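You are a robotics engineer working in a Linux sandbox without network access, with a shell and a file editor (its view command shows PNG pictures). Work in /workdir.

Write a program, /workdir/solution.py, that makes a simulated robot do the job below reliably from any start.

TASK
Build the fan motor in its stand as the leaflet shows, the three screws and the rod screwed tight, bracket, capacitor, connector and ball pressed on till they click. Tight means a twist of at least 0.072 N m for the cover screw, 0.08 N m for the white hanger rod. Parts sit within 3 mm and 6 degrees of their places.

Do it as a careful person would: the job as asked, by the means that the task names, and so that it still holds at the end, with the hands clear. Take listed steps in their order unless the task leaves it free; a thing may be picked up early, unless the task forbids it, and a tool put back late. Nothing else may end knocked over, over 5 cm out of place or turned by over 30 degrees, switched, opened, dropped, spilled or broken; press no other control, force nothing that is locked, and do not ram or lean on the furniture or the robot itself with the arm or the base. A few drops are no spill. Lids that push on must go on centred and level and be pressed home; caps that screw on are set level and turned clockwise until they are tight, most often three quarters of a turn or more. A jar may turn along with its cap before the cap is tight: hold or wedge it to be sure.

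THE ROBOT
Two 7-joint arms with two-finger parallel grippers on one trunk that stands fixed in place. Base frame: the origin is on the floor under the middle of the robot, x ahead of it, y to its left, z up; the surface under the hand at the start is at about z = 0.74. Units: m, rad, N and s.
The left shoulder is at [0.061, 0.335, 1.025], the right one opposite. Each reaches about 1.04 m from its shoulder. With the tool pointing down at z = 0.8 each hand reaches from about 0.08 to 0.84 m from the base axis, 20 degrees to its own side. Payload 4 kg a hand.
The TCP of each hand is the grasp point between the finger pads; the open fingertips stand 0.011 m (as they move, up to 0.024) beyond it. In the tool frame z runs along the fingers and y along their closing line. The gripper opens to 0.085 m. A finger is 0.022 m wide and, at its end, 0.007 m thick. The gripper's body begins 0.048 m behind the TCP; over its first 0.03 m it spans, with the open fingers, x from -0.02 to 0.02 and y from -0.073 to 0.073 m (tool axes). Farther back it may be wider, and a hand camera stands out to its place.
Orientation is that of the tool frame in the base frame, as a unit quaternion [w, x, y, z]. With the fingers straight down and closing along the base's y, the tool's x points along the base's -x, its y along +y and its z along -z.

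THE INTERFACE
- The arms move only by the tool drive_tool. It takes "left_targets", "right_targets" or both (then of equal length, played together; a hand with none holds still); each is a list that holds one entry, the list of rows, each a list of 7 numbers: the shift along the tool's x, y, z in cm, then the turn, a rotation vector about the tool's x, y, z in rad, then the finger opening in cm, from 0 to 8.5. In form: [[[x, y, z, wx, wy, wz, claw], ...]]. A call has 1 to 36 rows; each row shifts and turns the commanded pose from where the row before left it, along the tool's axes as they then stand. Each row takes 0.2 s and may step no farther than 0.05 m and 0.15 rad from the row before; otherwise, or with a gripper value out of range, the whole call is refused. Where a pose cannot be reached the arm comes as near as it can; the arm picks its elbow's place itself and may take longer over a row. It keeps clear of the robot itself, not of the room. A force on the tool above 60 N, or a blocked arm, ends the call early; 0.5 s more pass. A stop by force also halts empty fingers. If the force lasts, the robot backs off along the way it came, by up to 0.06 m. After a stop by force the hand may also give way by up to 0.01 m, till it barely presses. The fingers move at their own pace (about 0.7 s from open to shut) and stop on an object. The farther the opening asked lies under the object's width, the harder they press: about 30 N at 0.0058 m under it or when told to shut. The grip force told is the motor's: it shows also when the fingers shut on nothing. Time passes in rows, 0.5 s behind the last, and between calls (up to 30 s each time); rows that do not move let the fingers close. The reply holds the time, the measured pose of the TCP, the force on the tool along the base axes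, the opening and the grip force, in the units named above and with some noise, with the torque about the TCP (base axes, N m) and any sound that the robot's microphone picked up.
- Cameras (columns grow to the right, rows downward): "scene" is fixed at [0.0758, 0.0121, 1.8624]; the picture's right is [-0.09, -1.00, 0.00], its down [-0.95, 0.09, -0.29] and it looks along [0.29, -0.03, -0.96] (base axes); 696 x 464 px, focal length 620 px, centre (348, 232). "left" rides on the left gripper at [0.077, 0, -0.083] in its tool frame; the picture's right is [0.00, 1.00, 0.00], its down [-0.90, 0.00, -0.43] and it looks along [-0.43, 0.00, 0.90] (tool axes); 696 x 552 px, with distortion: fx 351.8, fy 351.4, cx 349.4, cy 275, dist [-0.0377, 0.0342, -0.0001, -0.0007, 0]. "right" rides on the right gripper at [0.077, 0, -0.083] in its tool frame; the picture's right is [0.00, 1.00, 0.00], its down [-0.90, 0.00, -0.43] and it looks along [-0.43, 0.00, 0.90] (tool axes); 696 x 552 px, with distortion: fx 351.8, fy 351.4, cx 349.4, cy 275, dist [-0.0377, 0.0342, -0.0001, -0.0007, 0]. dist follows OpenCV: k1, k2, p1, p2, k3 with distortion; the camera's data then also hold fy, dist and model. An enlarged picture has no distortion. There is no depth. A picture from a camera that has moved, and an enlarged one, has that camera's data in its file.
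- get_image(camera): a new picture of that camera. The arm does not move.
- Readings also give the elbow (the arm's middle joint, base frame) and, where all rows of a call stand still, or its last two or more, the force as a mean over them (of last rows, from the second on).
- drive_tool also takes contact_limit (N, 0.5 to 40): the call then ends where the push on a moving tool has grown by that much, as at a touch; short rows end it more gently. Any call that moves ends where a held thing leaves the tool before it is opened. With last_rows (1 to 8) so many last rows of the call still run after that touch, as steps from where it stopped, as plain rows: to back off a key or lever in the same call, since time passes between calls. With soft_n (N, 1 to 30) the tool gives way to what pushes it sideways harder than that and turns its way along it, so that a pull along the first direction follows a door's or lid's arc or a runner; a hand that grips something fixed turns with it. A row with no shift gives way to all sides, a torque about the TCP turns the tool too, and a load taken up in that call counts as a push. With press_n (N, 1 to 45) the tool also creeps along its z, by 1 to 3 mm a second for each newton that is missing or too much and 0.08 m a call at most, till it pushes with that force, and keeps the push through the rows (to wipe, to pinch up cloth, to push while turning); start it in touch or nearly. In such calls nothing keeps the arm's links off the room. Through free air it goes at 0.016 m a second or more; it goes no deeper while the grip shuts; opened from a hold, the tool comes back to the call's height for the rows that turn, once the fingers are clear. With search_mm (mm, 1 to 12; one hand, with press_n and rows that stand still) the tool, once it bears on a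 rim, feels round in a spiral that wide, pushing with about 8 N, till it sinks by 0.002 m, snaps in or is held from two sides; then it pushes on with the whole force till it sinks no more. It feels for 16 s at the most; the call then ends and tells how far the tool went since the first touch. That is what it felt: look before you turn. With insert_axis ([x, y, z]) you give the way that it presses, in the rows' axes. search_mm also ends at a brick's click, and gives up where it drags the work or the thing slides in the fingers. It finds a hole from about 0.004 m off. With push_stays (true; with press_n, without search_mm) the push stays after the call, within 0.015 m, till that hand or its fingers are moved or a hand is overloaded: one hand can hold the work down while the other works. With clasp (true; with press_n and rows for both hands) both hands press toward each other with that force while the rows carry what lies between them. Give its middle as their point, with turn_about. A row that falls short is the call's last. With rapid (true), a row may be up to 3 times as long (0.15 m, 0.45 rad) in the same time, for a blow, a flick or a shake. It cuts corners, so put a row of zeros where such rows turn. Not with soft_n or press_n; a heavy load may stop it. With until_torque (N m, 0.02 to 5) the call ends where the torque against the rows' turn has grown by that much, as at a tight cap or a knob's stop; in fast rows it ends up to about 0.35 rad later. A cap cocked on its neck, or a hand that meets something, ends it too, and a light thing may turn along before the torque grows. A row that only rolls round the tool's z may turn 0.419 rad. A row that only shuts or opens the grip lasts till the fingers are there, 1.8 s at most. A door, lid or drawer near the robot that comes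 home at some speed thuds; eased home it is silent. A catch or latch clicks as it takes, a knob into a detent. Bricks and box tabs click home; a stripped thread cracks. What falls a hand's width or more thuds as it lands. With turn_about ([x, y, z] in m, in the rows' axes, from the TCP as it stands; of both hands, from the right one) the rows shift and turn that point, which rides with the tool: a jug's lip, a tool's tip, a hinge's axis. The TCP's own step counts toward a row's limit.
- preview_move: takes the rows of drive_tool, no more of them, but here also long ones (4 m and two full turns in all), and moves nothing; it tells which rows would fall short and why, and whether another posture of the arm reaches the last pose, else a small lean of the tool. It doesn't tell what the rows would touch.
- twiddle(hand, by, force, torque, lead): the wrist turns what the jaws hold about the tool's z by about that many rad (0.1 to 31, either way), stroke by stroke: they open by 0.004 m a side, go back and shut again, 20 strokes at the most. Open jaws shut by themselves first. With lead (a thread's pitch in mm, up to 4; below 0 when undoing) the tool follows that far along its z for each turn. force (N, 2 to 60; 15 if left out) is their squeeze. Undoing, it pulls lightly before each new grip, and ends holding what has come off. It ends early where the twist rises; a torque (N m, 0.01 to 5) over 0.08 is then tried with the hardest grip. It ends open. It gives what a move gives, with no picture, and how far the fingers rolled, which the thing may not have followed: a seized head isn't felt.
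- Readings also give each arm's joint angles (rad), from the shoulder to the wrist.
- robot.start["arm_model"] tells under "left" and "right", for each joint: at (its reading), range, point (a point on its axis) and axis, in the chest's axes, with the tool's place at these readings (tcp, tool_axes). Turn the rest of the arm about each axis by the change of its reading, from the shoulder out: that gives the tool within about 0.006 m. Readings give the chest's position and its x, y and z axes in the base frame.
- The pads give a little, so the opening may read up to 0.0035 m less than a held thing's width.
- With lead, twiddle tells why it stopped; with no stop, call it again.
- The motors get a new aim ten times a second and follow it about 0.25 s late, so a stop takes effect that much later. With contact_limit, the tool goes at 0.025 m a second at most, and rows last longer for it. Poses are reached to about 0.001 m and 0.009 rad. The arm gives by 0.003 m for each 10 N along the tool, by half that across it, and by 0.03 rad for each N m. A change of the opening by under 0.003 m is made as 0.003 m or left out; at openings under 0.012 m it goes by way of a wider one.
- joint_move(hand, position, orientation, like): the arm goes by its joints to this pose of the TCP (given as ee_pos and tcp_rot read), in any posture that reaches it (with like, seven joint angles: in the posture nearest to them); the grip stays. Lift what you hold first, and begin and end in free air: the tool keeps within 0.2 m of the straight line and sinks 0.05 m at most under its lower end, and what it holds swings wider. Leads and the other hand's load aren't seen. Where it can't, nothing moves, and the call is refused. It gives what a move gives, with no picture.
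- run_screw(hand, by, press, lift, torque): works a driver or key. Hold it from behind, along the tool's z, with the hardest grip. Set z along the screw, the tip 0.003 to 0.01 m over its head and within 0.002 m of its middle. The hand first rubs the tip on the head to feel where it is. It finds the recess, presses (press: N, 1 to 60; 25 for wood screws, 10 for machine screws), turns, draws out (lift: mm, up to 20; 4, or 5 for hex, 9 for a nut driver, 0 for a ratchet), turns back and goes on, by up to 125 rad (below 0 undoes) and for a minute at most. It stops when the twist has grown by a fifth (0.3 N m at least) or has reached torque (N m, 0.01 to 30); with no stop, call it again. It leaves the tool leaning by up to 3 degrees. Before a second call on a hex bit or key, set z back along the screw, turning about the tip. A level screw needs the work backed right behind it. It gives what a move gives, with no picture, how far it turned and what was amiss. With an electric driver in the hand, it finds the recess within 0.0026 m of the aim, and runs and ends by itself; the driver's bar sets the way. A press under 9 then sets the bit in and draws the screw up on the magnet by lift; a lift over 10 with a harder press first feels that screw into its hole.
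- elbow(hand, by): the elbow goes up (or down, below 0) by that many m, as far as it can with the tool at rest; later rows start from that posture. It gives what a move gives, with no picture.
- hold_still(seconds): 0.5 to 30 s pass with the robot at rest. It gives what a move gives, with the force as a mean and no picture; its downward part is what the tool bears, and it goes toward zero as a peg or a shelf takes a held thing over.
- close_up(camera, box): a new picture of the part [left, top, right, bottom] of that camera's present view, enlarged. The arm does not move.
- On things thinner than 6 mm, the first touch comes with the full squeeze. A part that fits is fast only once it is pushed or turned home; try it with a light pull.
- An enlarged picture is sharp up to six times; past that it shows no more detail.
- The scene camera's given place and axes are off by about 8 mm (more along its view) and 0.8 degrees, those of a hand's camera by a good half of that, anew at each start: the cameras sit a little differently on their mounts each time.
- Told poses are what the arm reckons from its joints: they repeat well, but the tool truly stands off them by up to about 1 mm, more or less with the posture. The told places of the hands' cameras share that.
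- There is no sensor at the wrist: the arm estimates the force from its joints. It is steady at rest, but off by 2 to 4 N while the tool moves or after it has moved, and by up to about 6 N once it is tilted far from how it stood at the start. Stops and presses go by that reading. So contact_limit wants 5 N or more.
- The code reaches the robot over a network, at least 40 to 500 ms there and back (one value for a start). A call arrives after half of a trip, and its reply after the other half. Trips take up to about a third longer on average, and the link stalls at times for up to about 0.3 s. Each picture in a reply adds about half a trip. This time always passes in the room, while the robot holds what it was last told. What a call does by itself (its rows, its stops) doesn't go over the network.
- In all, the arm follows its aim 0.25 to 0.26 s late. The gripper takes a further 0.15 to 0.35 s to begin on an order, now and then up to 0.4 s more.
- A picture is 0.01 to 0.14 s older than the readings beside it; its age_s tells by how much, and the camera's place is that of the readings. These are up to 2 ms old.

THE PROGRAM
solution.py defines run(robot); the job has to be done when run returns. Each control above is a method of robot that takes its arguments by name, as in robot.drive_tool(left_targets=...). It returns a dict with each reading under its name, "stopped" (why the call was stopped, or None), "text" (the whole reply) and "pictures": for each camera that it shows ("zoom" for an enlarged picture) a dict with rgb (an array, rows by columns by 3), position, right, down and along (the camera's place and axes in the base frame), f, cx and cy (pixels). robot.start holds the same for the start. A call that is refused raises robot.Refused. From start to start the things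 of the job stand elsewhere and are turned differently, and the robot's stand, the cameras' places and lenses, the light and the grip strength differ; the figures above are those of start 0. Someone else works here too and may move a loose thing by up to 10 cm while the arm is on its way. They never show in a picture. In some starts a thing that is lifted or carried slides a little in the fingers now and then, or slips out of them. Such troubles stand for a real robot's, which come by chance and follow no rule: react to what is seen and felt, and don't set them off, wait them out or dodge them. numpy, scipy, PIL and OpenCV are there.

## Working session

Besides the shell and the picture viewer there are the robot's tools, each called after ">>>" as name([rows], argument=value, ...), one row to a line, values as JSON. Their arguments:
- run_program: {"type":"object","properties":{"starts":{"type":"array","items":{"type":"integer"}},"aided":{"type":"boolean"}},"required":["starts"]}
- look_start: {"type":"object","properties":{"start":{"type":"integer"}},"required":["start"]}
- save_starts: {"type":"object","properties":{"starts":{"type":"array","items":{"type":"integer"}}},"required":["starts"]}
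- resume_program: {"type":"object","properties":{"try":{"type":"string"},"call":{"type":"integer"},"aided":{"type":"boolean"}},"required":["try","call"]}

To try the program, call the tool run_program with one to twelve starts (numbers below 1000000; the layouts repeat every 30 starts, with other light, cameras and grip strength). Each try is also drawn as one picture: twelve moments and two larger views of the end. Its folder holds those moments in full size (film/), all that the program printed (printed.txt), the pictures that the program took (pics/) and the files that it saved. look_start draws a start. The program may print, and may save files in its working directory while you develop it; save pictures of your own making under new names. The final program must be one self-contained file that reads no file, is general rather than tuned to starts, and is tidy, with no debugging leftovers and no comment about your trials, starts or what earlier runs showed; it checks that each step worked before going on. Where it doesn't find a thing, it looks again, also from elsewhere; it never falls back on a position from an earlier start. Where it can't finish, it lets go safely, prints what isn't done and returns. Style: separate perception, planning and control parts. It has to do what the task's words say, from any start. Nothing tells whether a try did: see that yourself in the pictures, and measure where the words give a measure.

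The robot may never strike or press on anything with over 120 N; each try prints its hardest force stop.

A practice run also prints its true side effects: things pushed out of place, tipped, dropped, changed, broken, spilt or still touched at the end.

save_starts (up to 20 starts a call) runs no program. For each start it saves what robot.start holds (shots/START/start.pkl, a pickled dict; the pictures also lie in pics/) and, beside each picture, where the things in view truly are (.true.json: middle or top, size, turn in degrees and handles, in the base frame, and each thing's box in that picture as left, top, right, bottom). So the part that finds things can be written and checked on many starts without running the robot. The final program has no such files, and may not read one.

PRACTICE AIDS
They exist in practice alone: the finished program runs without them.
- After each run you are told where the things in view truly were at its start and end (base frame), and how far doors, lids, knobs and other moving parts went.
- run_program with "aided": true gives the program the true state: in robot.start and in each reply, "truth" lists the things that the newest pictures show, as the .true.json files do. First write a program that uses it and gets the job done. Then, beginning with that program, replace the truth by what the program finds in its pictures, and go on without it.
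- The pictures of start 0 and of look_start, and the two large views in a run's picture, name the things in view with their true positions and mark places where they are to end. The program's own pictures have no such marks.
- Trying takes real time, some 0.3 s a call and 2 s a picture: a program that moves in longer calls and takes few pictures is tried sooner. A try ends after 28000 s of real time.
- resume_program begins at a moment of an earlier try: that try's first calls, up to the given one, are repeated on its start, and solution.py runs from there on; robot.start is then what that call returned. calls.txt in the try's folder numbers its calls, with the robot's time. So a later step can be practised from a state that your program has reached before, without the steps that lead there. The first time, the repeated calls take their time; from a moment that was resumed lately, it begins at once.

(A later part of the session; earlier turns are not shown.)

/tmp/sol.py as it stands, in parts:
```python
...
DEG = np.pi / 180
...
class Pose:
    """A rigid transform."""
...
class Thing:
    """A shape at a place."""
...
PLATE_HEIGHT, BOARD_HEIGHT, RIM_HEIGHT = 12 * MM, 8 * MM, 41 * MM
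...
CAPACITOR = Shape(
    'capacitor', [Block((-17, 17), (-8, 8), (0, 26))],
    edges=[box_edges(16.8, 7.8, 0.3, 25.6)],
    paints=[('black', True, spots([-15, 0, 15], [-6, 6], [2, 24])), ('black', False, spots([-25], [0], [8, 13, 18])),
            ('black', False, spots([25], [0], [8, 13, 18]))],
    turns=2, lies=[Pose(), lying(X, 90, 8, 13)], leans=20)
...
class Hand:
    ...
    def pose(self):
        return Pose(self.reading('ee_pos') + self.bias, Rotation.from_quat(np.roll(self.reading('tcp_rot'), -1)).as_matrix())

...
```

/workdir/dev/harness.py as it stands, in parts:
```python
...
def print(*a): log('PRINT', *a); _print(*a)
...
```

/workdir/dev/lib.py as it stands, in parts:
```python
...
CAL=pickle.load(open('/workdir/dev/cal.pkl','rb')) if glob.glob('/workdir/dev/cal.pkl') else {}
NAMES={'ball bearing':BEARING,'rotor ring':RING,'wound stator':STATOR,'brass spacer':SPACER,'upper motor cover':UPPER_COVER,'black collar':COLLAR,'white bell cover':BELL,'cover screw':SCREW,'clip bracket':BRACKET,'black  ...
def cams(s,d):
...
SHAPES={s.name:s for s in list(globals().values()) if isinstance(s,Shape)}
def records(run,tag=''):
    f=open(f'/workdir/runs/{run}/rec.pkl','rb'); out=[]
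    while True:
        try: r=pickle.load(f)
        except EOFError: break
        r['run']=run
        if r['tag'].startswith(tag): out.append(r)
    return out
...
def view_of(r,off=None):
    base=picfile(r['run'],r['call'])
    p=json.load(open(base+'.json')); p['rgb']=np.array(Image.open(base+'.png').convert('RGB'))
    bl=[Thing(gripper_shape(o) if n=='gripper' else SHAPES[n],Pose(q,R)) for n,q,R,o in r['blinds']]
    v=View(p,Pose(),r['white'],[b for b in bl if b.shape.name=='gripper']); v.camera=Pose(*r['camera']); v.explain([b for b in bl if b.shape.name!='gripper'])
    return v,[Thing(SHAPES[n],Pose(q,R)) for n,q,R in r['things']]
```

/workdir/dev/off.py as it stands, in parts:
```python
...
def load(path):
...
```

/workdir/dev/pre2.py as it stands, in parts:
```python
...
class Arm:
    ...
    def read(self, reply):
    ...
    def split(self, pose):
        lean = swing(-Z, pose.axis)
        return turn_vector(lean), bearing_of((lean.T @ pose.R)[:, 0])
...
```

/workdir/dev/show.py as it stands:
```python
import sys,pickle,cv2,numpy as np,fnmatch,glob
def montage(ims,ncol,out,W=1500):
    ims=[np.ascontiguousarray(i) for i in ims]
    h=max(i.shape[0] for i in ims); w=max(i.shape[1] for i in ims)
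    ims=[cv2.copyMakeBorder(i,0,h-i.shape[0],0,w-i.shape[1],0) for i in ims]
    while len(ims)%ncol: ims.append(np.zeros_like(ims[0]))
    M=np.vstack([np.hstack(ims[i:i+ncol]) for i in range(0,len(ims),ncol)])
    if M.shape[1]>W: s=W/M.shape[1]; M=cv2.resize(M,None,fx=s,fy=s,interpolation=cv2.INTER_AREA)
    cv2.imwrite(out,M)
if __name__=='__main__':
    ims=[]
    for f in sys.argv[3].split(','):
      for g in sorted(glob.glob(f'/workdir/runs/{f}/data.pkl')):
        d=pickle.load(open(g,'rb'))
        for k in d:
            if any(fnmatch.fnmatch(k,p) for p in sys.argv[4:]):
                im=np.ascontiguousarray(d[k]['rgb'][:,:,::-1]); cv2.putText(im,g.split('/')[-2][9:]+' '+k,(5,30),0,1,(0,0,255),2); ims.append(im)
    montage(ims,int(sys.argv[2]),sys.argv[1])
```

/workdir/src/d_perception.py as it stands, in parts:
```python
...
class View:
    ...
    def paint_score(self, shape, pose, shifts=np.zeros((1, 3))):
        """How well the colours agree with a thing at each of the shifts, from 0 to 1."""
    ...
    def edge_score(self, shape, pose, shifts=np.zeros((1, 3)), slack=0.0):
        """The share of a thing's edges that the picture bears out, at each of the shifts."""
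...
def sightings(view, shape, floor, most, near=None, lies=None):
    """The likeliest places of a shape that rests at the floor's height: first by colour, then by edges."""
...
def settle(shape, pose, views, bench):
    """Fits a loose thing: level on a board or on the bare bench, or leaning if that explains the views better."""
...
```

View /tmp/m.png

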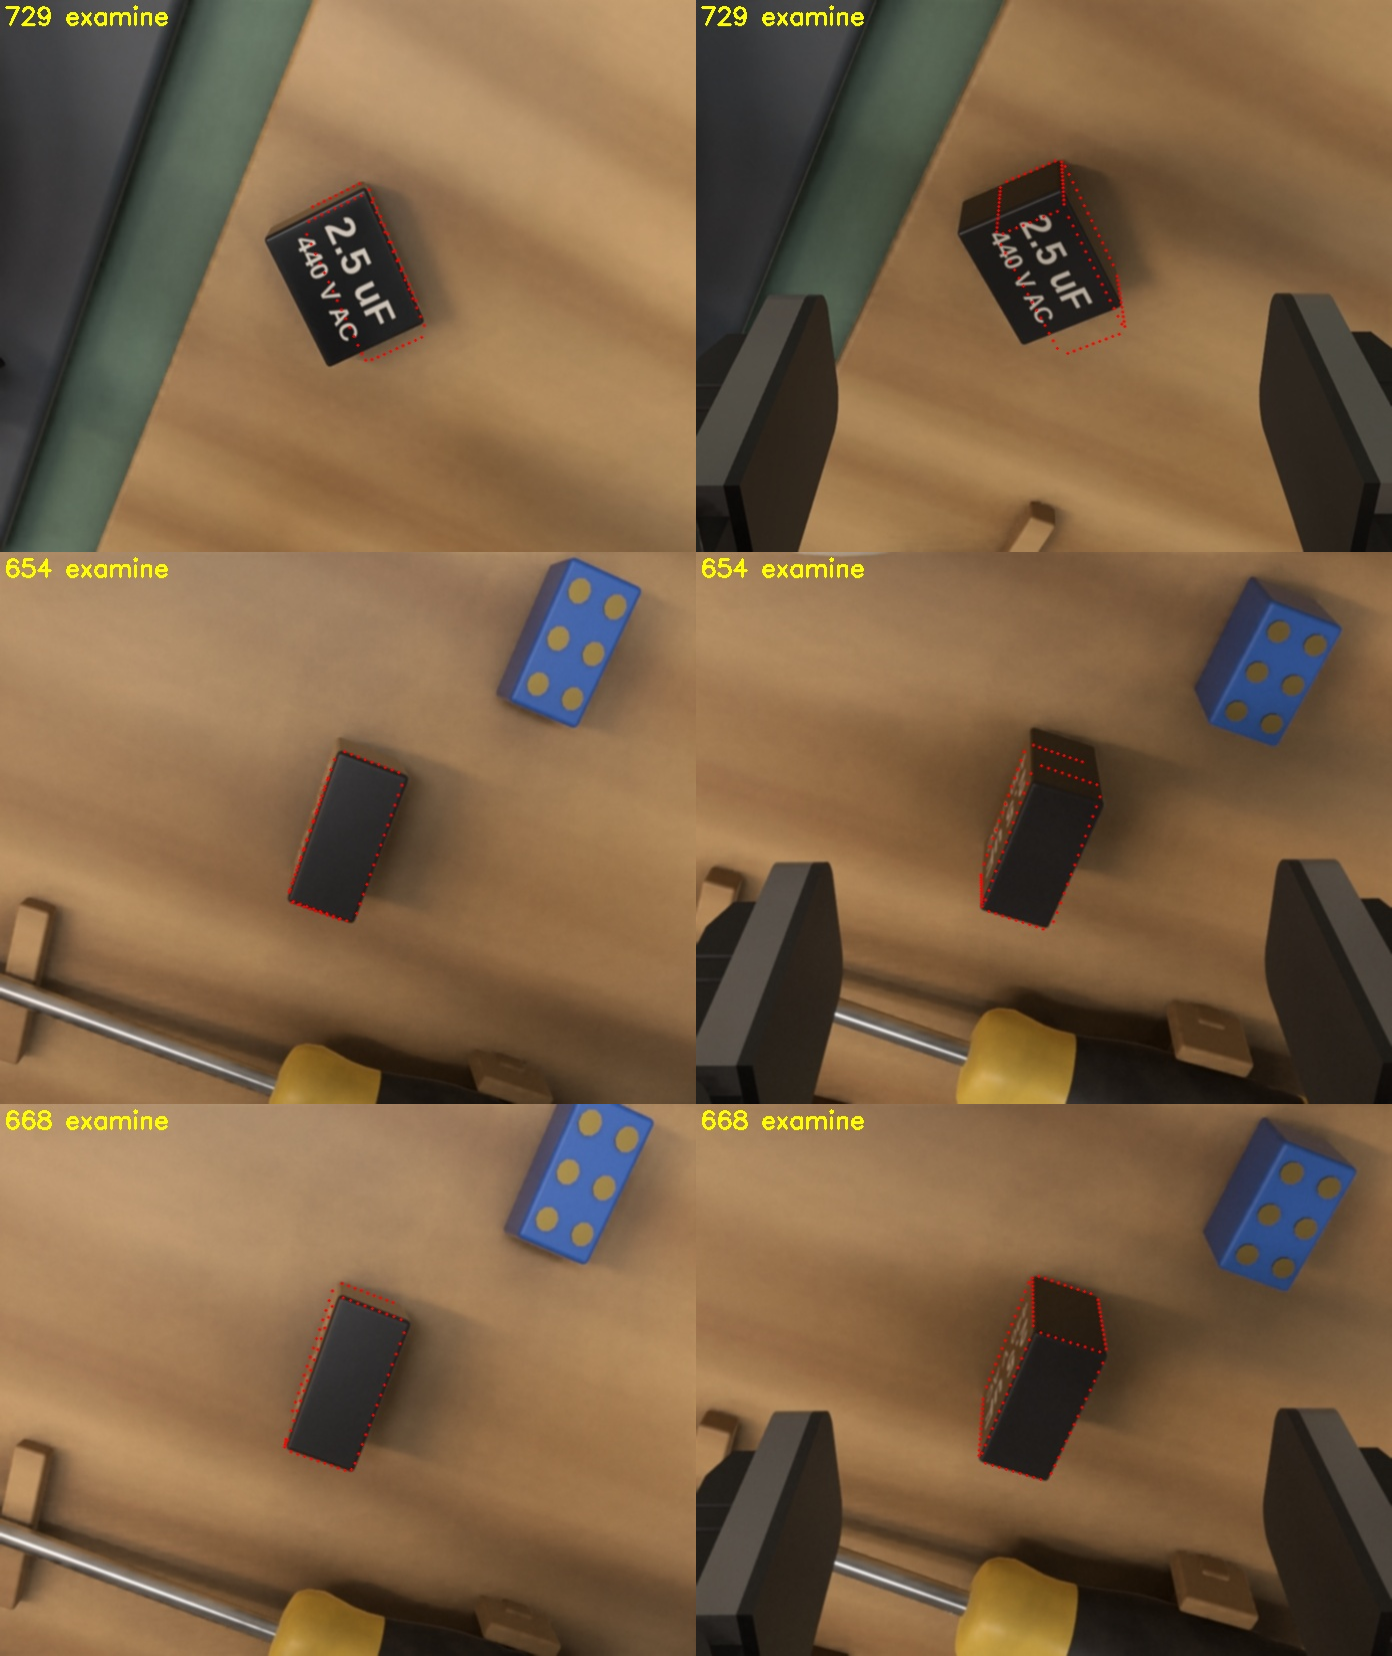

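```bash
cd /workdir && cat > dev/exset.py <<'E'
exec(open('/workdir/dev/lib.py').read())
def cases(names=None):
    out=[]
    for run in sorted(glob.glob('/workdir/runs/0[23][0-9]_*')):
        run=run.split('/')[-1]
        if run<'029' or not glob.glob(f'/workdir/runs/{run}/rec.pkl'): continue
        R=records(run,'examine'); st=sorted(glob.glob(f'/workdir/runs/{run}/state_*.pkl'))
        if not st: continue
        bench=pickle.load(open(st[0],'rb'))['motor'][0][2]-RIM_HEIGHT
        for a,b in zip(R[::2],R[1::2]):
            name=a['things'][0][0]
            if names and name not in names: continue
            mid=Thing(SHAPES[name],Pose(*a['things'][0][1:])).middle
            c=[o for o in a['truth'] or [] if name.split()[-1] in o['name']]
            if not c or mid[2]>0.82: continue
            out.append((a,b,min(c,key=lambda o:np.linalg.norm(o['centre']-mid)),bench))
    return out
E
cat > /tmp/t.py <<'E'
exec(open('/workdir/dev/exset.py').read())
C=cases(['capacitor']); print(len(C))
for a,b,t,bench in C:
    if (a['run'],a['at']) not in [('031_start14',729),('031_start8',654),('031_start14',878),('031_start2',928)]: continue
    (v,th),(w,_)=view_of(a),view_of(b); th=th[0]; print(a['run'],a['at'],t['tilt'])
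    for view in (v,w):
      for s in sightings(view,CAPACITOR,bench+BOARD_HEIGHT,2,(th.middle,.02)):
        r=settle(CAPACITOR,s,[v,w],bench); print('  start tilt %.0f'%(s.tilt/DEG),(s@CAPACITOR.middle-t['centre'])*1e3,'-> tilt %.0f q %.2f'%(r.pose.tilt/DEG,r.quality),(r.middle-t['centre'])*1e3,[np.r_[x.edge_score(CAPACITOR,r.pose),x.paint_score(CAPACITOR,r.pose)] for x in (v,w)])
E
python3 /tmp/t.py
```

```text
32
031_start14 729 90
  start tilt 0 [ 0.96 -4.71  5.2 ] -> tilt 0 q 0.31 [ 1.29 -4.28  5.2 ] [array([0.52, 0.89]), array([0.18, 0.42])]
  start tilt 0 [10.14  5.46  5.2 ] -> tilt 15 q 0.33 [7.86 4.87 2.18] [array([0.36, 0.7 ]), array([0.47, 0.56])]
  start tilt 90 [-1.14  0.19  0.2 ] -> tilt 90 q 0.75 [-1.33  0.02  0.2 ] [array([0.92, 0.85]), array([0.85, 0.53])]
  start tilt 90 [13.64 -5.78  0.2 ] -> tilt 90 q 0.12 [12.24 -5.77  0.2 ] [array([0.18, 0.52]), array([0.16, 0.46])]
  start tilt 0 [-3.24 -6.48  5.2 ] -> tilt 17 q 0.27 [ 0.86 -5.54 17.07] [array([0.44, 0.8 ]), array([0.23, 0.36])]
  start tilt 0 [ 3.1 14.6  5.2] -> tilt 0 q 0.15 [ 2.84 14.83  5.2 ] [array([0.14, 0.55]), array([0.23, 0.63])]
  start tilt 90 [-5.01 -4.75  0.2 ] -> tilt 100 q 0.45 [-6.18 -4.18  0.78] [array([0.47, 0.59]), array([0.58, 0.79])]
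  start tilt 90 [-1.47  4.43  0.2 ] -> tilt 90 q 0.43 [-1.86  5.65  0.2 ] [array([0.54, 0.93]), array([0.46, 0.49])]
031_start14 878 90
  start tilt 0 [4.97 0.03 5.2 ] -> tilt 0 q 0.45 [5.55 0.94 5.2 ] [array([0.53, 0.72]), array([0.51, 0.7 ])]
  start tilt 0 [-7.34  8.14  5.2 ] -> tilt 28 q 0.23 [-8.9   7.56  5.86] [array([0.21, 0.74]), array([0.32, 0.76])]
  start tilt 90 [-1.    0.03  0.2 ] -> tilt 90 q 0.67 [-1.02  0.85  0.2 ] [array([0.82, 0.84]), array([0.9 , 0.36])]
  start tilt 90 [ 2.87 12.71  0.2 ] -> tilt 90 q 0.12 [ 3.02 12.52  0.2 ] [array([0.16, 0.74]), array([0.17, 0.25])]
  start tilt 0 [1.1 1.1 5.2] -> tilt 22 q 0.52 [-0.49  0.76  0.26] [array([0.6 , 0.89]), array([0.48, 0.99])]
  start tilt 0 [ -6.64 -10.17   5.2 ] -> tilt 0 q 0.06 [-6.96 -9.77  5.2 ] [array([0.03, 0.55]), array([0.13, 0.47])]
  start tilt 90 [-5.94  5.67  0.2 ] -> tilt 90 q 0.36 [-5.02  4.64  0.21] [array([0.43, 0.91]), array([0.38, 0.59])]
  start tilt 90 [-4.87 -5.6   0.2 ] -> tilt 90 q 0.17 [-4.82 -5.13  0.2 ] [array([0.2 , 0.59]), array([0.2 , 0.83])]
031_start2 928 0
  start tilt 0 [-0.46  0.41  0.1 ] -> tilt 0 q 0.54 [-0.46 -0.28  0.1 ] [array([0.78, 0.89]), array([0.53, 0.37])]
  start tilt 0 [-15.94   0.08   0.1 ] -> tilt 0 q 0.03 [-15.83  -0.75   0.1 ] [array([0.04, 0.54]), array([0.04, 0.69])]
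  start tilt 90 [-2.93 -4.49 -4.9 ] -> tilt 90 q 0.28 [-3.45 -4.68 -4.9 ] [array([0.57, 0.76]), array([0.07, 0.58])]
  start tilt 90 [ 6.95  4.28 -4.9 ] -> tilt 90 q 0.08 [ 6.69  4.31 -4.9 ] [array([0.15, 0.58]), array([0.08, 0.33])]
  start tilt 0 [-6.8  -1.69  0.1 ] -> tilt 18 q 0.42 [-3.47 -0.71  6.32] [array([0.6 , 0.87]), array([0.32, 0.76])]
  start tilt 0 [ 10.08 -10.13   0.1 ] -> tilt 0 q 0.23 [ 8.72 -9.74  0.1 ] [array([0.27, 0.43]), array([0.4, 0.4])]
  start tilt 90 [-6.8  -6.59 -4.9 ] -> tilt 94 q 0.32 [-3.32 -5.69  0.13] [array([0.52, 0.76]), array([0.23, 0.59])]
  start tilt 90 [ 7.98 -6.26 -4.9 ] -> tilt 90 q 0.10 [ 8.45 -5.75 -4.9 ] [array([0.03, 0.37]), array([0.29, 0.37])]
031_start8 654 0
  start tilt 0 [-0.93 -1.85  0.3 ] -> tilt 0 q 0.58 [-0.04 -1.05  0.3 ] [array([0.72, 0.87]), array([0.74, 0.37])]
  start tilt 0 [ 8.24 -3.25  0.3 ] -> tilt 0 q 0.02 [ 7.93 -2.08  0.3 ] [array([0.15, 0.  ]), array([0.17, 0.  ])]
  start tilt 90 [-2.33 -6.75 -4.7 ] -> tilt 93 q 0.42 [-2.44 -6.43  1.77] [array([0.63, 0.76]), array([0.36, 0.58])]
  start tilt 90 [ 8.24 -0.09 -4.7 ] -> tilt 90 q 0.04 [ 7.66  0.54 -4.7 ] [array([0.07, 0.63]), array([0.03, 0.45])]
  start tilt 0 [-13.57  -2.55   0.3 ] -> tilt 0 q 0.11 [-13.69  -2.21   0.3 ] [array([0.2, 0. ]), array([0.26, 0.58])]
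  start tilt 0 [-0.19  1.31  0.3 ] -> tilt 0 q 0.54 [ 0.   -0.62  0.31] [array([0.63, 0.76]), array([0.82, 0.37])]
  start tilt 90 [-6.9  -7.45 -4.7 ] -> tilt 93 q 0.42 [-2.61 -6.44  1.54] [array([0.63, 0.76]), array([0.35, 0.58])]
  start tilt 90 [ 7.87 -6.75 -4.7 ] -> tilt 90 q 0.16 [ 8.37 -6.44 -4.7 ] [array([0.21, 0.47]), array([0.25, 0.38])]
```

```bash
cd /workdir && wc -l src/*.py && cat src/a_math.py src/b_solids.py
```

```text
   123 src/a_math.py
   206 src/b_solids.py
   166 src/c_parts.py
   443 src/d_perception.py
   541 src/e_planning.py
   174 src/f_control.py
   640 src/g_job.py
  2293 total
import contextlib
import copy
import functools
import itertools
from collections import namedtuple

import cv2
import numpy as np
from scipy import ndimage
from scipy.optimize import least_squares
from scipy.spatial.transform import Rotation

MM = 0.001
DEG = np.pi / 180
X, Y, Z = np.eye(3)


# ======================================================================================
# Geometry
# ======================================================================================

def length(v):
    return np.sqrt(np.einsum('...i,...i', v, v))


def largest(v):
    return np.maximum(np.maximum(v[..., 0], v[..., 1]), v[..., 2])


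def unit(v):
    return v / np.maximum(length(v), 1e-12)[..., None]


def turn(vector):
    """Rotation matrix of a rotation vector."""
    return cv2.Rodrigues(np.asarray(vector, float))[0]


def turn_vector(matrix):
    return Rotation.from_matrix(matrix).as_rotvec()


def orthonormal(matrix):
    left, _, right = np.linalg.svd(matrix)
    return left @ right


def wrap(angle, period=2 * np.pi):
    return (angle + period / 2) % period - period / 2


def heading(angle):
    return np.array([np.cos(angle), np.sin(angle), 0.0])


def bearing_of(v):
    return np.arctan2(v[1], v[0])


def angle_between(a, b):
    return np.arccos(np.clip(unit(a) @ unit(b), -1, 1))


def swing(a, b):
    """The smallest rotation that takes direction a to direction b."""
    axis = np.cross(a, b)
    if length(axis) < 1e-9:
        axis = np.cross(a, X if abs(a[0]) < 0.9 else Y)
    return turn(unit(axis) * angle_between(a, b))


class Pose:
    """A rigid transform."""

    def __init__(self, p=(0, 0, 0), R=None):
        self.p = np.array(p, float)
        self.R = np.eye(3) if R is None else np.array(R, float)

    def __matmul__(self, other):
        if isinstance(other, Pose):
            return Pose(self.p + self.R @ other.p, self.R @ other.R)
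        return np.asarray(other) @ self.R.T + self.p

    def inv(self):
        return Pose(-self.R.T @ self.p, self.R.T)

    def shifted(self, step):
        return Pose(self.p + step, self.R)

    def turned(self, R, about):
        return Pose(about + R @ (self.p - about), R @ self.R)

    @property
    def axis(self):
        return self.R[:, 2]

    @property
    def tilt(self):
        return angle_between(self.axis, Z)

    @property
    def yaw(self):
        return bearing_of((swing(self.axis, Z) @ self.R)[:, 0])


def upright(p, yaw=0.0):
    return Pose(p, turn(Z * yaw))


def pointing_down(p, bearing):
    """Tool pose with the fingers straight down and the camera on the side of the bearing."""
    return Pose(p, turn(Z * bearing) @ np.diag([1.0, -1.0, -1.0]))


def leaning(tool, towards, angle, about):
    """The tool leant over about a point, so that its wrist comes towards a bearing."""
    return tool.turned(turn(heading(towards + np.pi / 2) * angle), about)


def lean_and_bearing(tool):
    """Splits a tool's orientation into its lean from straight down and its bearing."""
    lean = swing(-Z, tool.axis)
    return turn_vector(lean), bearing_of((lean.T @ tool.R)[:, 0])


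# ======================================================================================
# Shapes: solids to keep clear of, edges and colours to look for (figures in mm)
# ======================================================================================

class Turned:
    """A solid of revolution about its z axis, given by its outline as (radius, height)."""

    CELL = 0.25 * MM
    STRIDES = (np.cumsum(np.minimum(0.3 * 1.35 ** np.arange(45), 6)) + 0.5) * MM

    def __init__(self, *outline, spacing=5):
        outline = np.array(outline, float) * MM
        self.low, self.high = np.array([0, outline[:, 1].min() - 2 * MM]), outline.max(0)
        cells = (outline - self.low) / self.CELL
        inside = np.zeros(cells.max(0).astype(int)[::-1] + 9, np.uint8)
        cv2.fillPoly(inside, [np.round(cells).astype(np.int32)], 1)
        self.table = (ndimage.distance_transform_edt(1 - inside) - ndimage.distance_transform_edt(inside)).T
        self.table = (self.table + inside.T) * self.CELL
        self.skin = np.vstack([ring_points(r, z, spacing * MM) for r, z in along(outline, spacing * MM)])
        self.box = Block(*np.array([[-self.high[0], self.high[0]]] * 2 + [[self.low[1], self.high[1]]]) / MM, spacing=500)

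    def distance(self, points):
        cells = np.stack([np.hypot(points[..., 0], points[..., 1]), points[..., 2] - self.low[1]], -1) / self.CELL
        near = np.clip(np.round(cells), 0, np.array(self.table.shape) - 1).astype(int)
        beyond = np.maximum(np.abs(cells - near) - 0.5, 0) * self.CELL
        here = self.table[near[..., 0], near[..., 1]]
        return np.where(here > 0, np.hypot(here, length(beyond)), here)

    def crossed(self, starts, directions, ends):
        """Which of the rays pass through it before they end."""
        enters, leaves = self.box.passage(starts, directions)
        ray, stride = np.nonzero((self.STRIDES > enters[:, None]) & (self.STRIDES < np.minimum(leaves, ends)[:, None]))
        inside = self.distance(starts[ray] + directions[ray] * self.STRIDES[stride, None]) < -0.2 * MM
        return np.bincount(ray[inside], minlength=len(starts)) > 0


class Block:
    """A box, given by its spans along x, y and z."""

    def __init__(self, *spans, at=Pose(), spacing=5):
        spans = np.sort(np.array(spans, float)) * MM
        self.inverse, self.half = at.inv().shifted(-spans.mean(1)), np.ptp(spans, axis=1) / 2
        counts = np.ceil(2 * self.half / (spacing * MM)).astype(int) + 1
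        cells = np.stack(np.meshgrid(*(np.linspace(-1, 1, n) for n in counts)), -1).reshape(-1, 3)
        self.skin = at @ (spans.mean(1) + self.half * cells[np.abs(cells).max(1) == 1])

    def distance(self, points):
        out = np.abs(self.inverse @ points) - self.half
        return length(np.maximum(out, 0)) + np.minimum(largest(out), 0)

    def passage(self, starts, directions, inset=0.0):
        """How far along each ray it enters and leaves."""
        pace = 1 / (directions @ self.inverse.R.T + 1e-12)
        middle, half = -(self.inverse @ starts) * pace, (self.half - inset) * np.abs(pace)
        return largest(middle - half), -largest(-middle - half)

    def crossed(self, starts, directions, ends):
        enters, leaves = self.passage(starts, directions, 0.45 * MM)
        return np.maximum(enters, 0.8 * MM) < np.minimum(leaves, ends)


def tube(bore, radius, bottom, top):
    return Turned((bore, bottom), (radius, bottom), (radius, top), (bore, top))


def along(corners, spacing):
    """Points along a polyline."""
    return np.vstack([np.linspace(a, b, int(length(b - a) / spacing) + 2)
                      for a, b in zip(corners[:-1], corners[1:])])


def ring_points(radius, height, spacing):
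    count = int(max(8, 2 * np.pi * radius / spacing))
    angles = (np.arange(count) + 0.5) * 2 * np.pi / count
    return np.c_[radius * np.cos(angles), radius * np.sin(angles), np.full(count, height)]


def circle(radius, height, x=0, y=0):
    """An edge, as rows of point and direction."""
    points = ring_points(radius * MM, height * MM, np.sqrt(radius) * 0.4 * MM)
    return np.c_[points + np.array([x, y, 0]) * MM, unit(np.cross(Z, points))]


def segment(start, end):
    start, end = np.array(start) * MM, np.array(end) * MM
    points = np.linspace(start, end, int(2.5 * np.sqrt(length(end - start) / MM)) + 2)[1:-1]
    return np.c_[points, np.tile(unit(end - start), (len(points), 1))]


def frame(xs, ys, height):
    corners = [(xs[0], ys[0], height), (xs[1], ys[0], height), (xs[1], ys[1], height), (xs[0], ys[1], height)]
    return np.vstack([segment(corners[k - 1], corners[k]) for k in range(4)])


def box_edges(half_x, half_y, bottom, top):
    posts = [segment((i * half_x, j * half_y, bottom), (i * half_x, j * half_y, top)) for i in (-1, 1) for j in (-1, 1)]
    return np.vstack([frame((-half_x, half_x), (-half_y, half_y), z) for z in (bottom, top)] + posts)


def thrice(edges):
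    """Edges repeated at the three ears."""
    return np.vstack([(edges.reshape(-1, 3) @ turn(Z * angle).T).reshape(-1, 6) for angle in EAR_ANGLES])


def band(height, *radii):
    return np.vstack([ring_points(r * MM, height * MM, r * MM * 0.4) for r in radii])


def spots(xs, ys, zs):
    return np.array(list(itertools.product(xs, ys, zs)), float) * MM


class Shape:
    """What a thing is like. Paints are (colour, whether it shows, where); limbs are the round
    walls (radius, height, radius, height) whose outline depends on where they are seen from."""

    def __init__(self, name, solids, edges=(), limbs=(), paints=(), turns=0, lies=(Pose(),), leans=0, cues=(1, 0.5)):
        self.name, self.solids, self.limbs, self.paints = name, solids, limbs, paints
        self.edges = np.vstack([np.zeros((0, 6)), *edges])
        self.turns = turns      # how often it looks the same in a full turn; 0 for a round thing
        self.lies = lies        # how it may rest on a level top at height 0
        self.leans = leans * DEG    # how it typically leans when it has not come to rest flat
        self.cues = cues        # how much its edges and its paints count in telling it
        self.skin = np.vstack([solid.skin for solid in solids])
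        self.middle = np.array([0, 0, (self.skin[:, 2].min() + self.skin[:, 2].max()) / 2])
        self.size = length(self.skin - self.middle).max()

    def distance(self, points):
        return np.min([solid.distance(points) for solid in self.solids], axis=0)

    def hides(self, points, eye):
        """Which of the points this shape hides from the eye."""
        directions, ends = unit(eye - points), length(eye - points) - 40 * MM
        if not np.any(length(np.cross(self.middle - points, directions)) < self.size):
            return np.zeros(len(points), bool)
        return np.any([solid.crossed(points, directions, ends) for solid in self.solids], axis=0)

    def coat(self, pose):
        """The paints by which it is known in a pose. A thing that has fallen over shows its first colour along
        its axis, and none of that round its outline."""
        if len(self.lies) == 1 or pose.tilt < 1:
            return self.paints
        side, top = unit(np.cross(pose.R[2], Z)), 2 * self.middle[2]
        heights = np.linspace(0.1, 0.9, 6) * top
        halves = np.outer([np.abs(self.skin[np.abs(self.skin[:, 2] - z) < 3 * MM] @ side).max() for z in heights], side)
        axis, colour = np.outer(heights, Z), self.paints[0][0]
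        return [(colour, True, np.vstack([axis - 0.4 * halves, axis + 0.4 * halves])),
                (colour, False, np.vstack([axis + k * (halves + 3 * MM * side) for k in (-1, 1)])),
                (colour, False, np.array([-4 * MM * Z, (top + 4 * MM) * Z]))]

    def detail(self, point, radius):
        """The same shape with only the edges near a point."""
        shape = copy.copy(self)
        shape.edges, shape.limbs = self.edges[length(self.edges[:, :3] - point) < radius], ()
        return shape

    def outline(self, eye):
        """The edges that can be seen from the eye."""
        edges = [self.edges]
        for r0, z0, r1, z1 in self.limbs:
            facing = (r0 * MM + (r1 - r0) / (z1 - z0) * (eye[2] - z0 * MM)) / max(np.hypot(*eye[:2]), MM)
            if abs(facing) < 0.8:
                for angle in bearing_of(eye) + np.arccos(facing) * np.array([-1, 1]):
                    edges.append(segment(heading(angle) * r0 + Z * z0, heading(angle) * r1 + Z * z1))
        edges = np.vstack(edges)
        end_on = np.abs(np.sum(unit(eye - edges[:, :3]) * edges[:, 3:], axis=1)) > 0.96
        return edges[~end_on & ~self.hides(edges[:, :3], eye)]


class Thing:
    """A shape at a place."""

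    def __init__(self, shape, pose, quality=1.0):
        self.shape, self.pose, self.quality = shape, pose, quality
        self.middle = pose @ shape.middle

    def skin(self):
        return self.pose @ self.shape.skin

    def distance(self, points):
        return self.shape.distance(self.pose.inv() @ points)

    def hides(self, points, eye):
        inverse = self.pose.inv()
        return self.shape.hides(inverse @ points, inverse @ eye)

    def lie(self):
        """The way to rest that it is nearest to."""
        if self.shape.turns:
            return max(self.shape.lies, key=lambda lie: lie.R[2] @ self.pose.R[2])
        return min(self.shape.lies, key=lambda lie: abs(lie.tilt - self.pose.tilt))

    @property
    def fallen(self):
        return self.lie.tilt > 0.1

    @property
    def footing(self):
        """The frame in which it rests in that way: on the floor, if it does not lean."""
        up = self.pose.R[2]
        spin = 0 if self.shape.turns or not self.fallen else bearing_of(up) - bearing_of(self.lie.R[2])
        return self.pose @ upright((0, 0, 0), spin) @ self.lie.inv()
```

```bash
cd /workdir && cat src/c_parts.py
```

```text
EAR_ANGLES = np.array([0, 120, 240]) * DEG
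EAR_RADIUS = 78 * MM
BENCH_TOP = 0.74            # roughly; the stand is felt for the true heights
PLATE_HEIGHT, BOARD_HEIGHT, RIM_HEIGHT = 12 * MM, 8 * MM, 41 * MM


def ears(bottom, top):
    return [Block((66, 86.4), (-8, 8), (bottom, top), at=upright((0, 0, 0), angle)) for angle in EAR_ANGLES]


def ear_edges(hole, height):
    sides = [segment((68, y, height), (82, y, height)) for y in (-8, 8)]
    return thrice(np.vstack([circle(hole, height, x=78)] + sides))


def lying(axis, angle, height, middle):
    """A way to rest: turned over about an axis, with its middle (mm up its own z) at that height."""
    R = turn(axis * angle * DEG)
    return Pose((height * Z - R @ Z * middle) * MM, R)


def pocket(near, far, half):
    walls = [((-half - 2, half + 2), (y, y + 2 * np.sign(y - other))) for y, other in ((near, far), (far, near))]
    walls += [((x, x + 2 * np.sign(x)), (near, far)) for x in (-half, half)]
    return [Block(xs, ys, (0, 9)) for xs, ys in walls]


LOWER_COVER = Shape(
    'lower cover',
    [Turned((0, -29), (68, -29), (68, 0), (63.1, 0), (63.1, -7), (55, -7), (44, -24), (22, -24), (22, -16),
            (18.7, -16), (18.7, -24), (0, -24)), Block((-95, 95), (-95, 95), (-41, -29))] + ears(-29, 0),
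    edges=[circle(68, 0), circle(63.1, 0), ear_edges(2.06, 0)],
    paints=[('light', True, band(0, 65.5)), ('light', True, band(-24, 10, 33)), ('light', False, band(-29, 92))],
    turns=3, lies=[Pose(Z * RIM_HEIGHT)])

BEARING = Shape(
    'bearing', [tube(7.5, 17.5, 0, 11)],
    edges=[circle(14.85, 11), circle(10.3, 11)],
    paints=[('blue', True, band(11, 12.7)), ('blue', False, band(11, 5, 20))], leans=20)

RING = Shape(
    'rotor ring', [tube(51, 62, 0, 14)],
    edges=[circle(61.5, 13.8), circle(51.1, 13.8)],
    paints=[('pale', True, band(14, 56.5)), ('pale', False, band(14, 25, 42))])

STATOR = Shape(
    'stator', [Turned((0, 0), (7.4, 0), (7.4, 8), (50, 8), (50, 26.4), (45, 30), (10, 30), (10, 33), (7.4, 33),
                      (7.4, 101), (6, 104), (0, 104))],
    edges=[circle(49.7, 26.4), circle(18, 30.4), circle(6, 104)], limbs=[(7.4, 36, 7.4, 100)],
    paints=[('copper', True, band(29, 24, 39)), ('copper', False, band(29, 14, 58)), ('pale', True, band(30, 14))],
    leans=29)

SPACER = Shape(
    'spacer', [tube(7.5, 10.8, 0, 10)],
    edges=[circle(10.55, 9.8), circle(7.75, 9.8), circle(10.7, 0.4)], limbs=[(10.75, 0.5, 10.75, 9.5)],
    paints=[('brass', True, band(10, 9.2)), ('brass', False, band(5, 17))],
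    lies=[Pose(), lying(Y, 90, 10.8, 5)], leans=30)

UPPER_COVER = Shape(
    'upper cover', [Turned((11.3, 0), (67.7, 0), (67.7, 10.2), (62, 13.5), (46, 19.6), (22.5, 24), (22.5, 36.6),
                           (11.3, 36.6))] + ears(0, 10.3),
    edges=[circle(67.45, 10.2), circle(45.8, 19.6), circle(39.8, 20.6), circle(11.3, 36.6), ear_edges(2.7, 10.3)],
    paints=[('pale', True, band(16, 55, 32)), ('brass', True, band(20, 43)), ('pale', False, band(10, 80))],
    turns=3)

SCREW = Shape(
    'screw', [Turned((0, 0), (1.9, 0), (2.3, 0.6), (2.3, 15), (4.4, 15), (4.4, 18.2), (3.6, 20), (0, 20))],
    edges=[circle(4.35, 15), circle(3.6, 20), circle(1.9, 0)], limbs=[(2.3, 1, 2.3, 15), (4.35, 15, 4.35, 18.4)],
    paints=[('steel', True, spots([0], [0], [2, 5, 8, 11, 14])), ('steel', True, band(17.5, 1.5)),
            ('steel', False, band(8, 8))],
    lies=[lying(Y, 81, 3.3, 10), Pose()], cues=(0.35, 2.5))

COLLAR = Shape(
    'collar', [tube(7.8, 10.8, 0, 18)],
    edges=[circle(10.65, 17.8), circle(8.1, 17.8), circle(10.7, 0.4)], limbs=[(10.75, 0.5, 10.75, 17.5)],
    paints=[('black', True, band(18, 9.2)), ('black', False, band(9, 19))],
    lies=[Pose(), lying(Y, 90, 10.8, 9)])

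BRACKET = Shape(
    'bracket', [Block((-20, 20), (-38, 38), (0, 3)), tube(7.5, 11, 0, 14)] + pocket(17, 35, 17.6)
    + pocket(-17.5, -35, 14.6),
    edges=[circle(10.8, 14), circle(8.05, 14), frame((-19.7, 19.7), (-38, 38), 3.4), frame((-17.6, 17.6), (17, 35), 9),
           frame((-14.6, 14.6), (-35, -17.5), 9)],
    paints=[('lime', True, spots([-15, 15], [-10, 0, 10], [3])), ('lime', True, spots([-8, 8], [-26, 26], [3])),
            ('lime', False, band(3, 48))],
    turns=1)

CAPACITOR = Shape(
    'capacitor', [Block((-17, 17), (-8, 8), (0, 26))],
    edges=[box_edges(16.8, 7.8, 0.3, 25.6)],
    paints=[('black', True, spots([-15, 0, 15], [-6, 6], [2, 24])), ('black', False, spots([-25], [0], [8, 13, 18])),
            ('black', False, spots([25], [0], [8, 13, 18]))],
    turns=2, lies=[Pose(), lying(X, 90, 8, 13)], leans=20)

CONNECTOR = Shape(
    'connector', [Block((-14, 14), (-8, 8), (0, 18))],
    edges=[box_edges(13.8, 7.8, 0.3, 17.6)] + [circle(2.2, 18, x, y) for x in (-9, 0, 9) for y in (-4, 4)],
    paints=[('blue', True, spots([-12.5, -4.5, 4.5, 12.5], [-5, 0, 5], [18])), ('blue', False, band(9, 24))],
    turns=2, lies=[Pose(), lying(X, 90, 8, 9)])

ROD = Shape(
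    'rod', [Turned((7.5, 0), (14, 0), (14, 30), (10.9, 30), (10.9, 100), (9, 100), (9, 117), (7.9, 118), (0, 118),
                   (0, 25), (7.5, 25))],
    edges=[circle(7.9, 118), circle(10.9, 100), circle(14, 30), circle(14, 0)],
    limbs=[(10.9, 30, 10.9, 100), (14, 0, 14, 30)],
    paints=[('grey', True, band(height, radius)) for height, radius in ((118, 5), (60, 8), (10, 11))]
    + [('grey', False, np.vstack([band(118, 22), band(0, 28)]))],
    lies=[Pose(), lying(Y, 92.5, 12.7, 59)])

BELL = Shape(
    'bell', [Turned((53, 0), (55, 0), (55, 8), (48.9, 43.6), (40, 52), (16, 56), (16, 70), (11.1, 70), (11.1, 52),
                    (46, 43))],
    edges=[circle(15.9, 70), circle(11.25, 70), circle(55, 0.5)], limbs=[(55, 8, 48.9, 43.6)],
    paints=[('pale', True, band(52, 25, 40)), ('pale', False, band(0, 75)), ('pale', False, band(70, 6))])

BALL = Shape(
    'ball', [Turned((9.2, 0), (17, 0), (23.4, 12), (23.4, 22), (9.2, 22))],
    edges=[circle(23.4, 22), circle(9.2, 22)],
    paints=[('black', True, band(22, 13, 20)), ('black', False, band(15, 32))])

STRIP = Shape(
    'screw strip', [Block((-12, 12), (-50, 50), (0, 7))],
    edges=[frame((-12, 12), (-50, 50), 7)] + [circle(2.8, 7, y=y) for y in (-35, 0, 35)],
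    paints=[('brown', True, spots([-7, 7], ys, [7])) for ys in ([-47, -42], [42, 47])]
    + [('brown', False, spots([-20, 20], [-30, 0, 30], [0]))],
    turns=2)

DRIVER = Shape(
    'screwdriver', [Turned((0, -101), (2.7, -99), (2.7, 0), (12.5, 3), (12, 24), (16.3, 55), (17, 92), (10, 102), (0, 103)),
                    Block((2, 21), (-21, 21), (-76, -67)), Block((2, 21), (-21, 21), (50, 75))],
    edges=[circle(12, 24), circle(17, 80)], limbs=[(2.7, -90, 2.7, 0), (12.5, 4, 12, 24), (12, 24, 16.3, 55), (16.3, 55, 17, 90)],
    paints=[('brass', True, spots([0], [-5, 5], [8, 16, 96])), ('black', True, spots([0], [-7, 7], [40, 55, 70]))],
    lies=[lying(Y, 88, 20, 0)])

# The leaflet stands behind the motor, and a wall runs along the right end of the bench.
LEAFLET_PLACE, WALL_DISTANCE = Pose([0.195, 0.078, -RIM_HEIGHT]), 0.637
LEAFLET = Shape('leaflet', [Block((0, 60), (-215, 215), (0, 300), at=Pose(R=turn(Y * 25 * DEG)), spacing=20)])

FULL_OPENING = 85 * MM
CAMERA_ON_TOOL = Pose([0.077, 0, -0.083], np.array([[0, 1, 0], [-0.9028, 0, -0.43], [-0.43, 0, 0.9028]]).T)
WRIST = Turned((0, -360), (48, -360), (48, -76), (0, -76), spacing=25)
HAND_CAMERA = Block((30, 105), (-25, 25), (-125, -68), spacing=14)


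def finger_length(opening):
    """How far the fingertips stand beyond the TCP."""
    return np.interp(opening / MM, [0, 14, 20, 30, 40, 55, 70, 85], [23.8, 24.1, 24, 23.4, 22.4, 19.9, 16.1, 11]) * MM


@functools.lru_cache(None)
def gripper_shape(opening_mm):
    half, tip = opening_mm / 2, finger_length(opening_mm * MM) / MM
    span = max(64, half + 31)
    solids = [WRIST, HAND_CAMERA, Block((-20, 20), (-span, span), (-76, -48), spacing=14)]
    for side in (-1, 1):
        solids += [Block((-11, 11), (side * half, side * (half + 7.5)), (tip - 9, tip), spacing=3),
                   Block((-11, 11), (side * half, side * (half + 14.5)), (tip - 35, tip - 9), spacing=5.5),
                   Block((-20, 20), (side * (half + 6), side * (half + 31)), (tip - 58, tip - 35), spacing=10),
                   Block((-20, 20), (side * (half + 6), side * span), (-48, tip - 58), spacing=14)]
    return Shape('gripper', solids)


def gripper(tool, opening):
    return Thing(gripper_shape(round(opening / MM)), tool)
```

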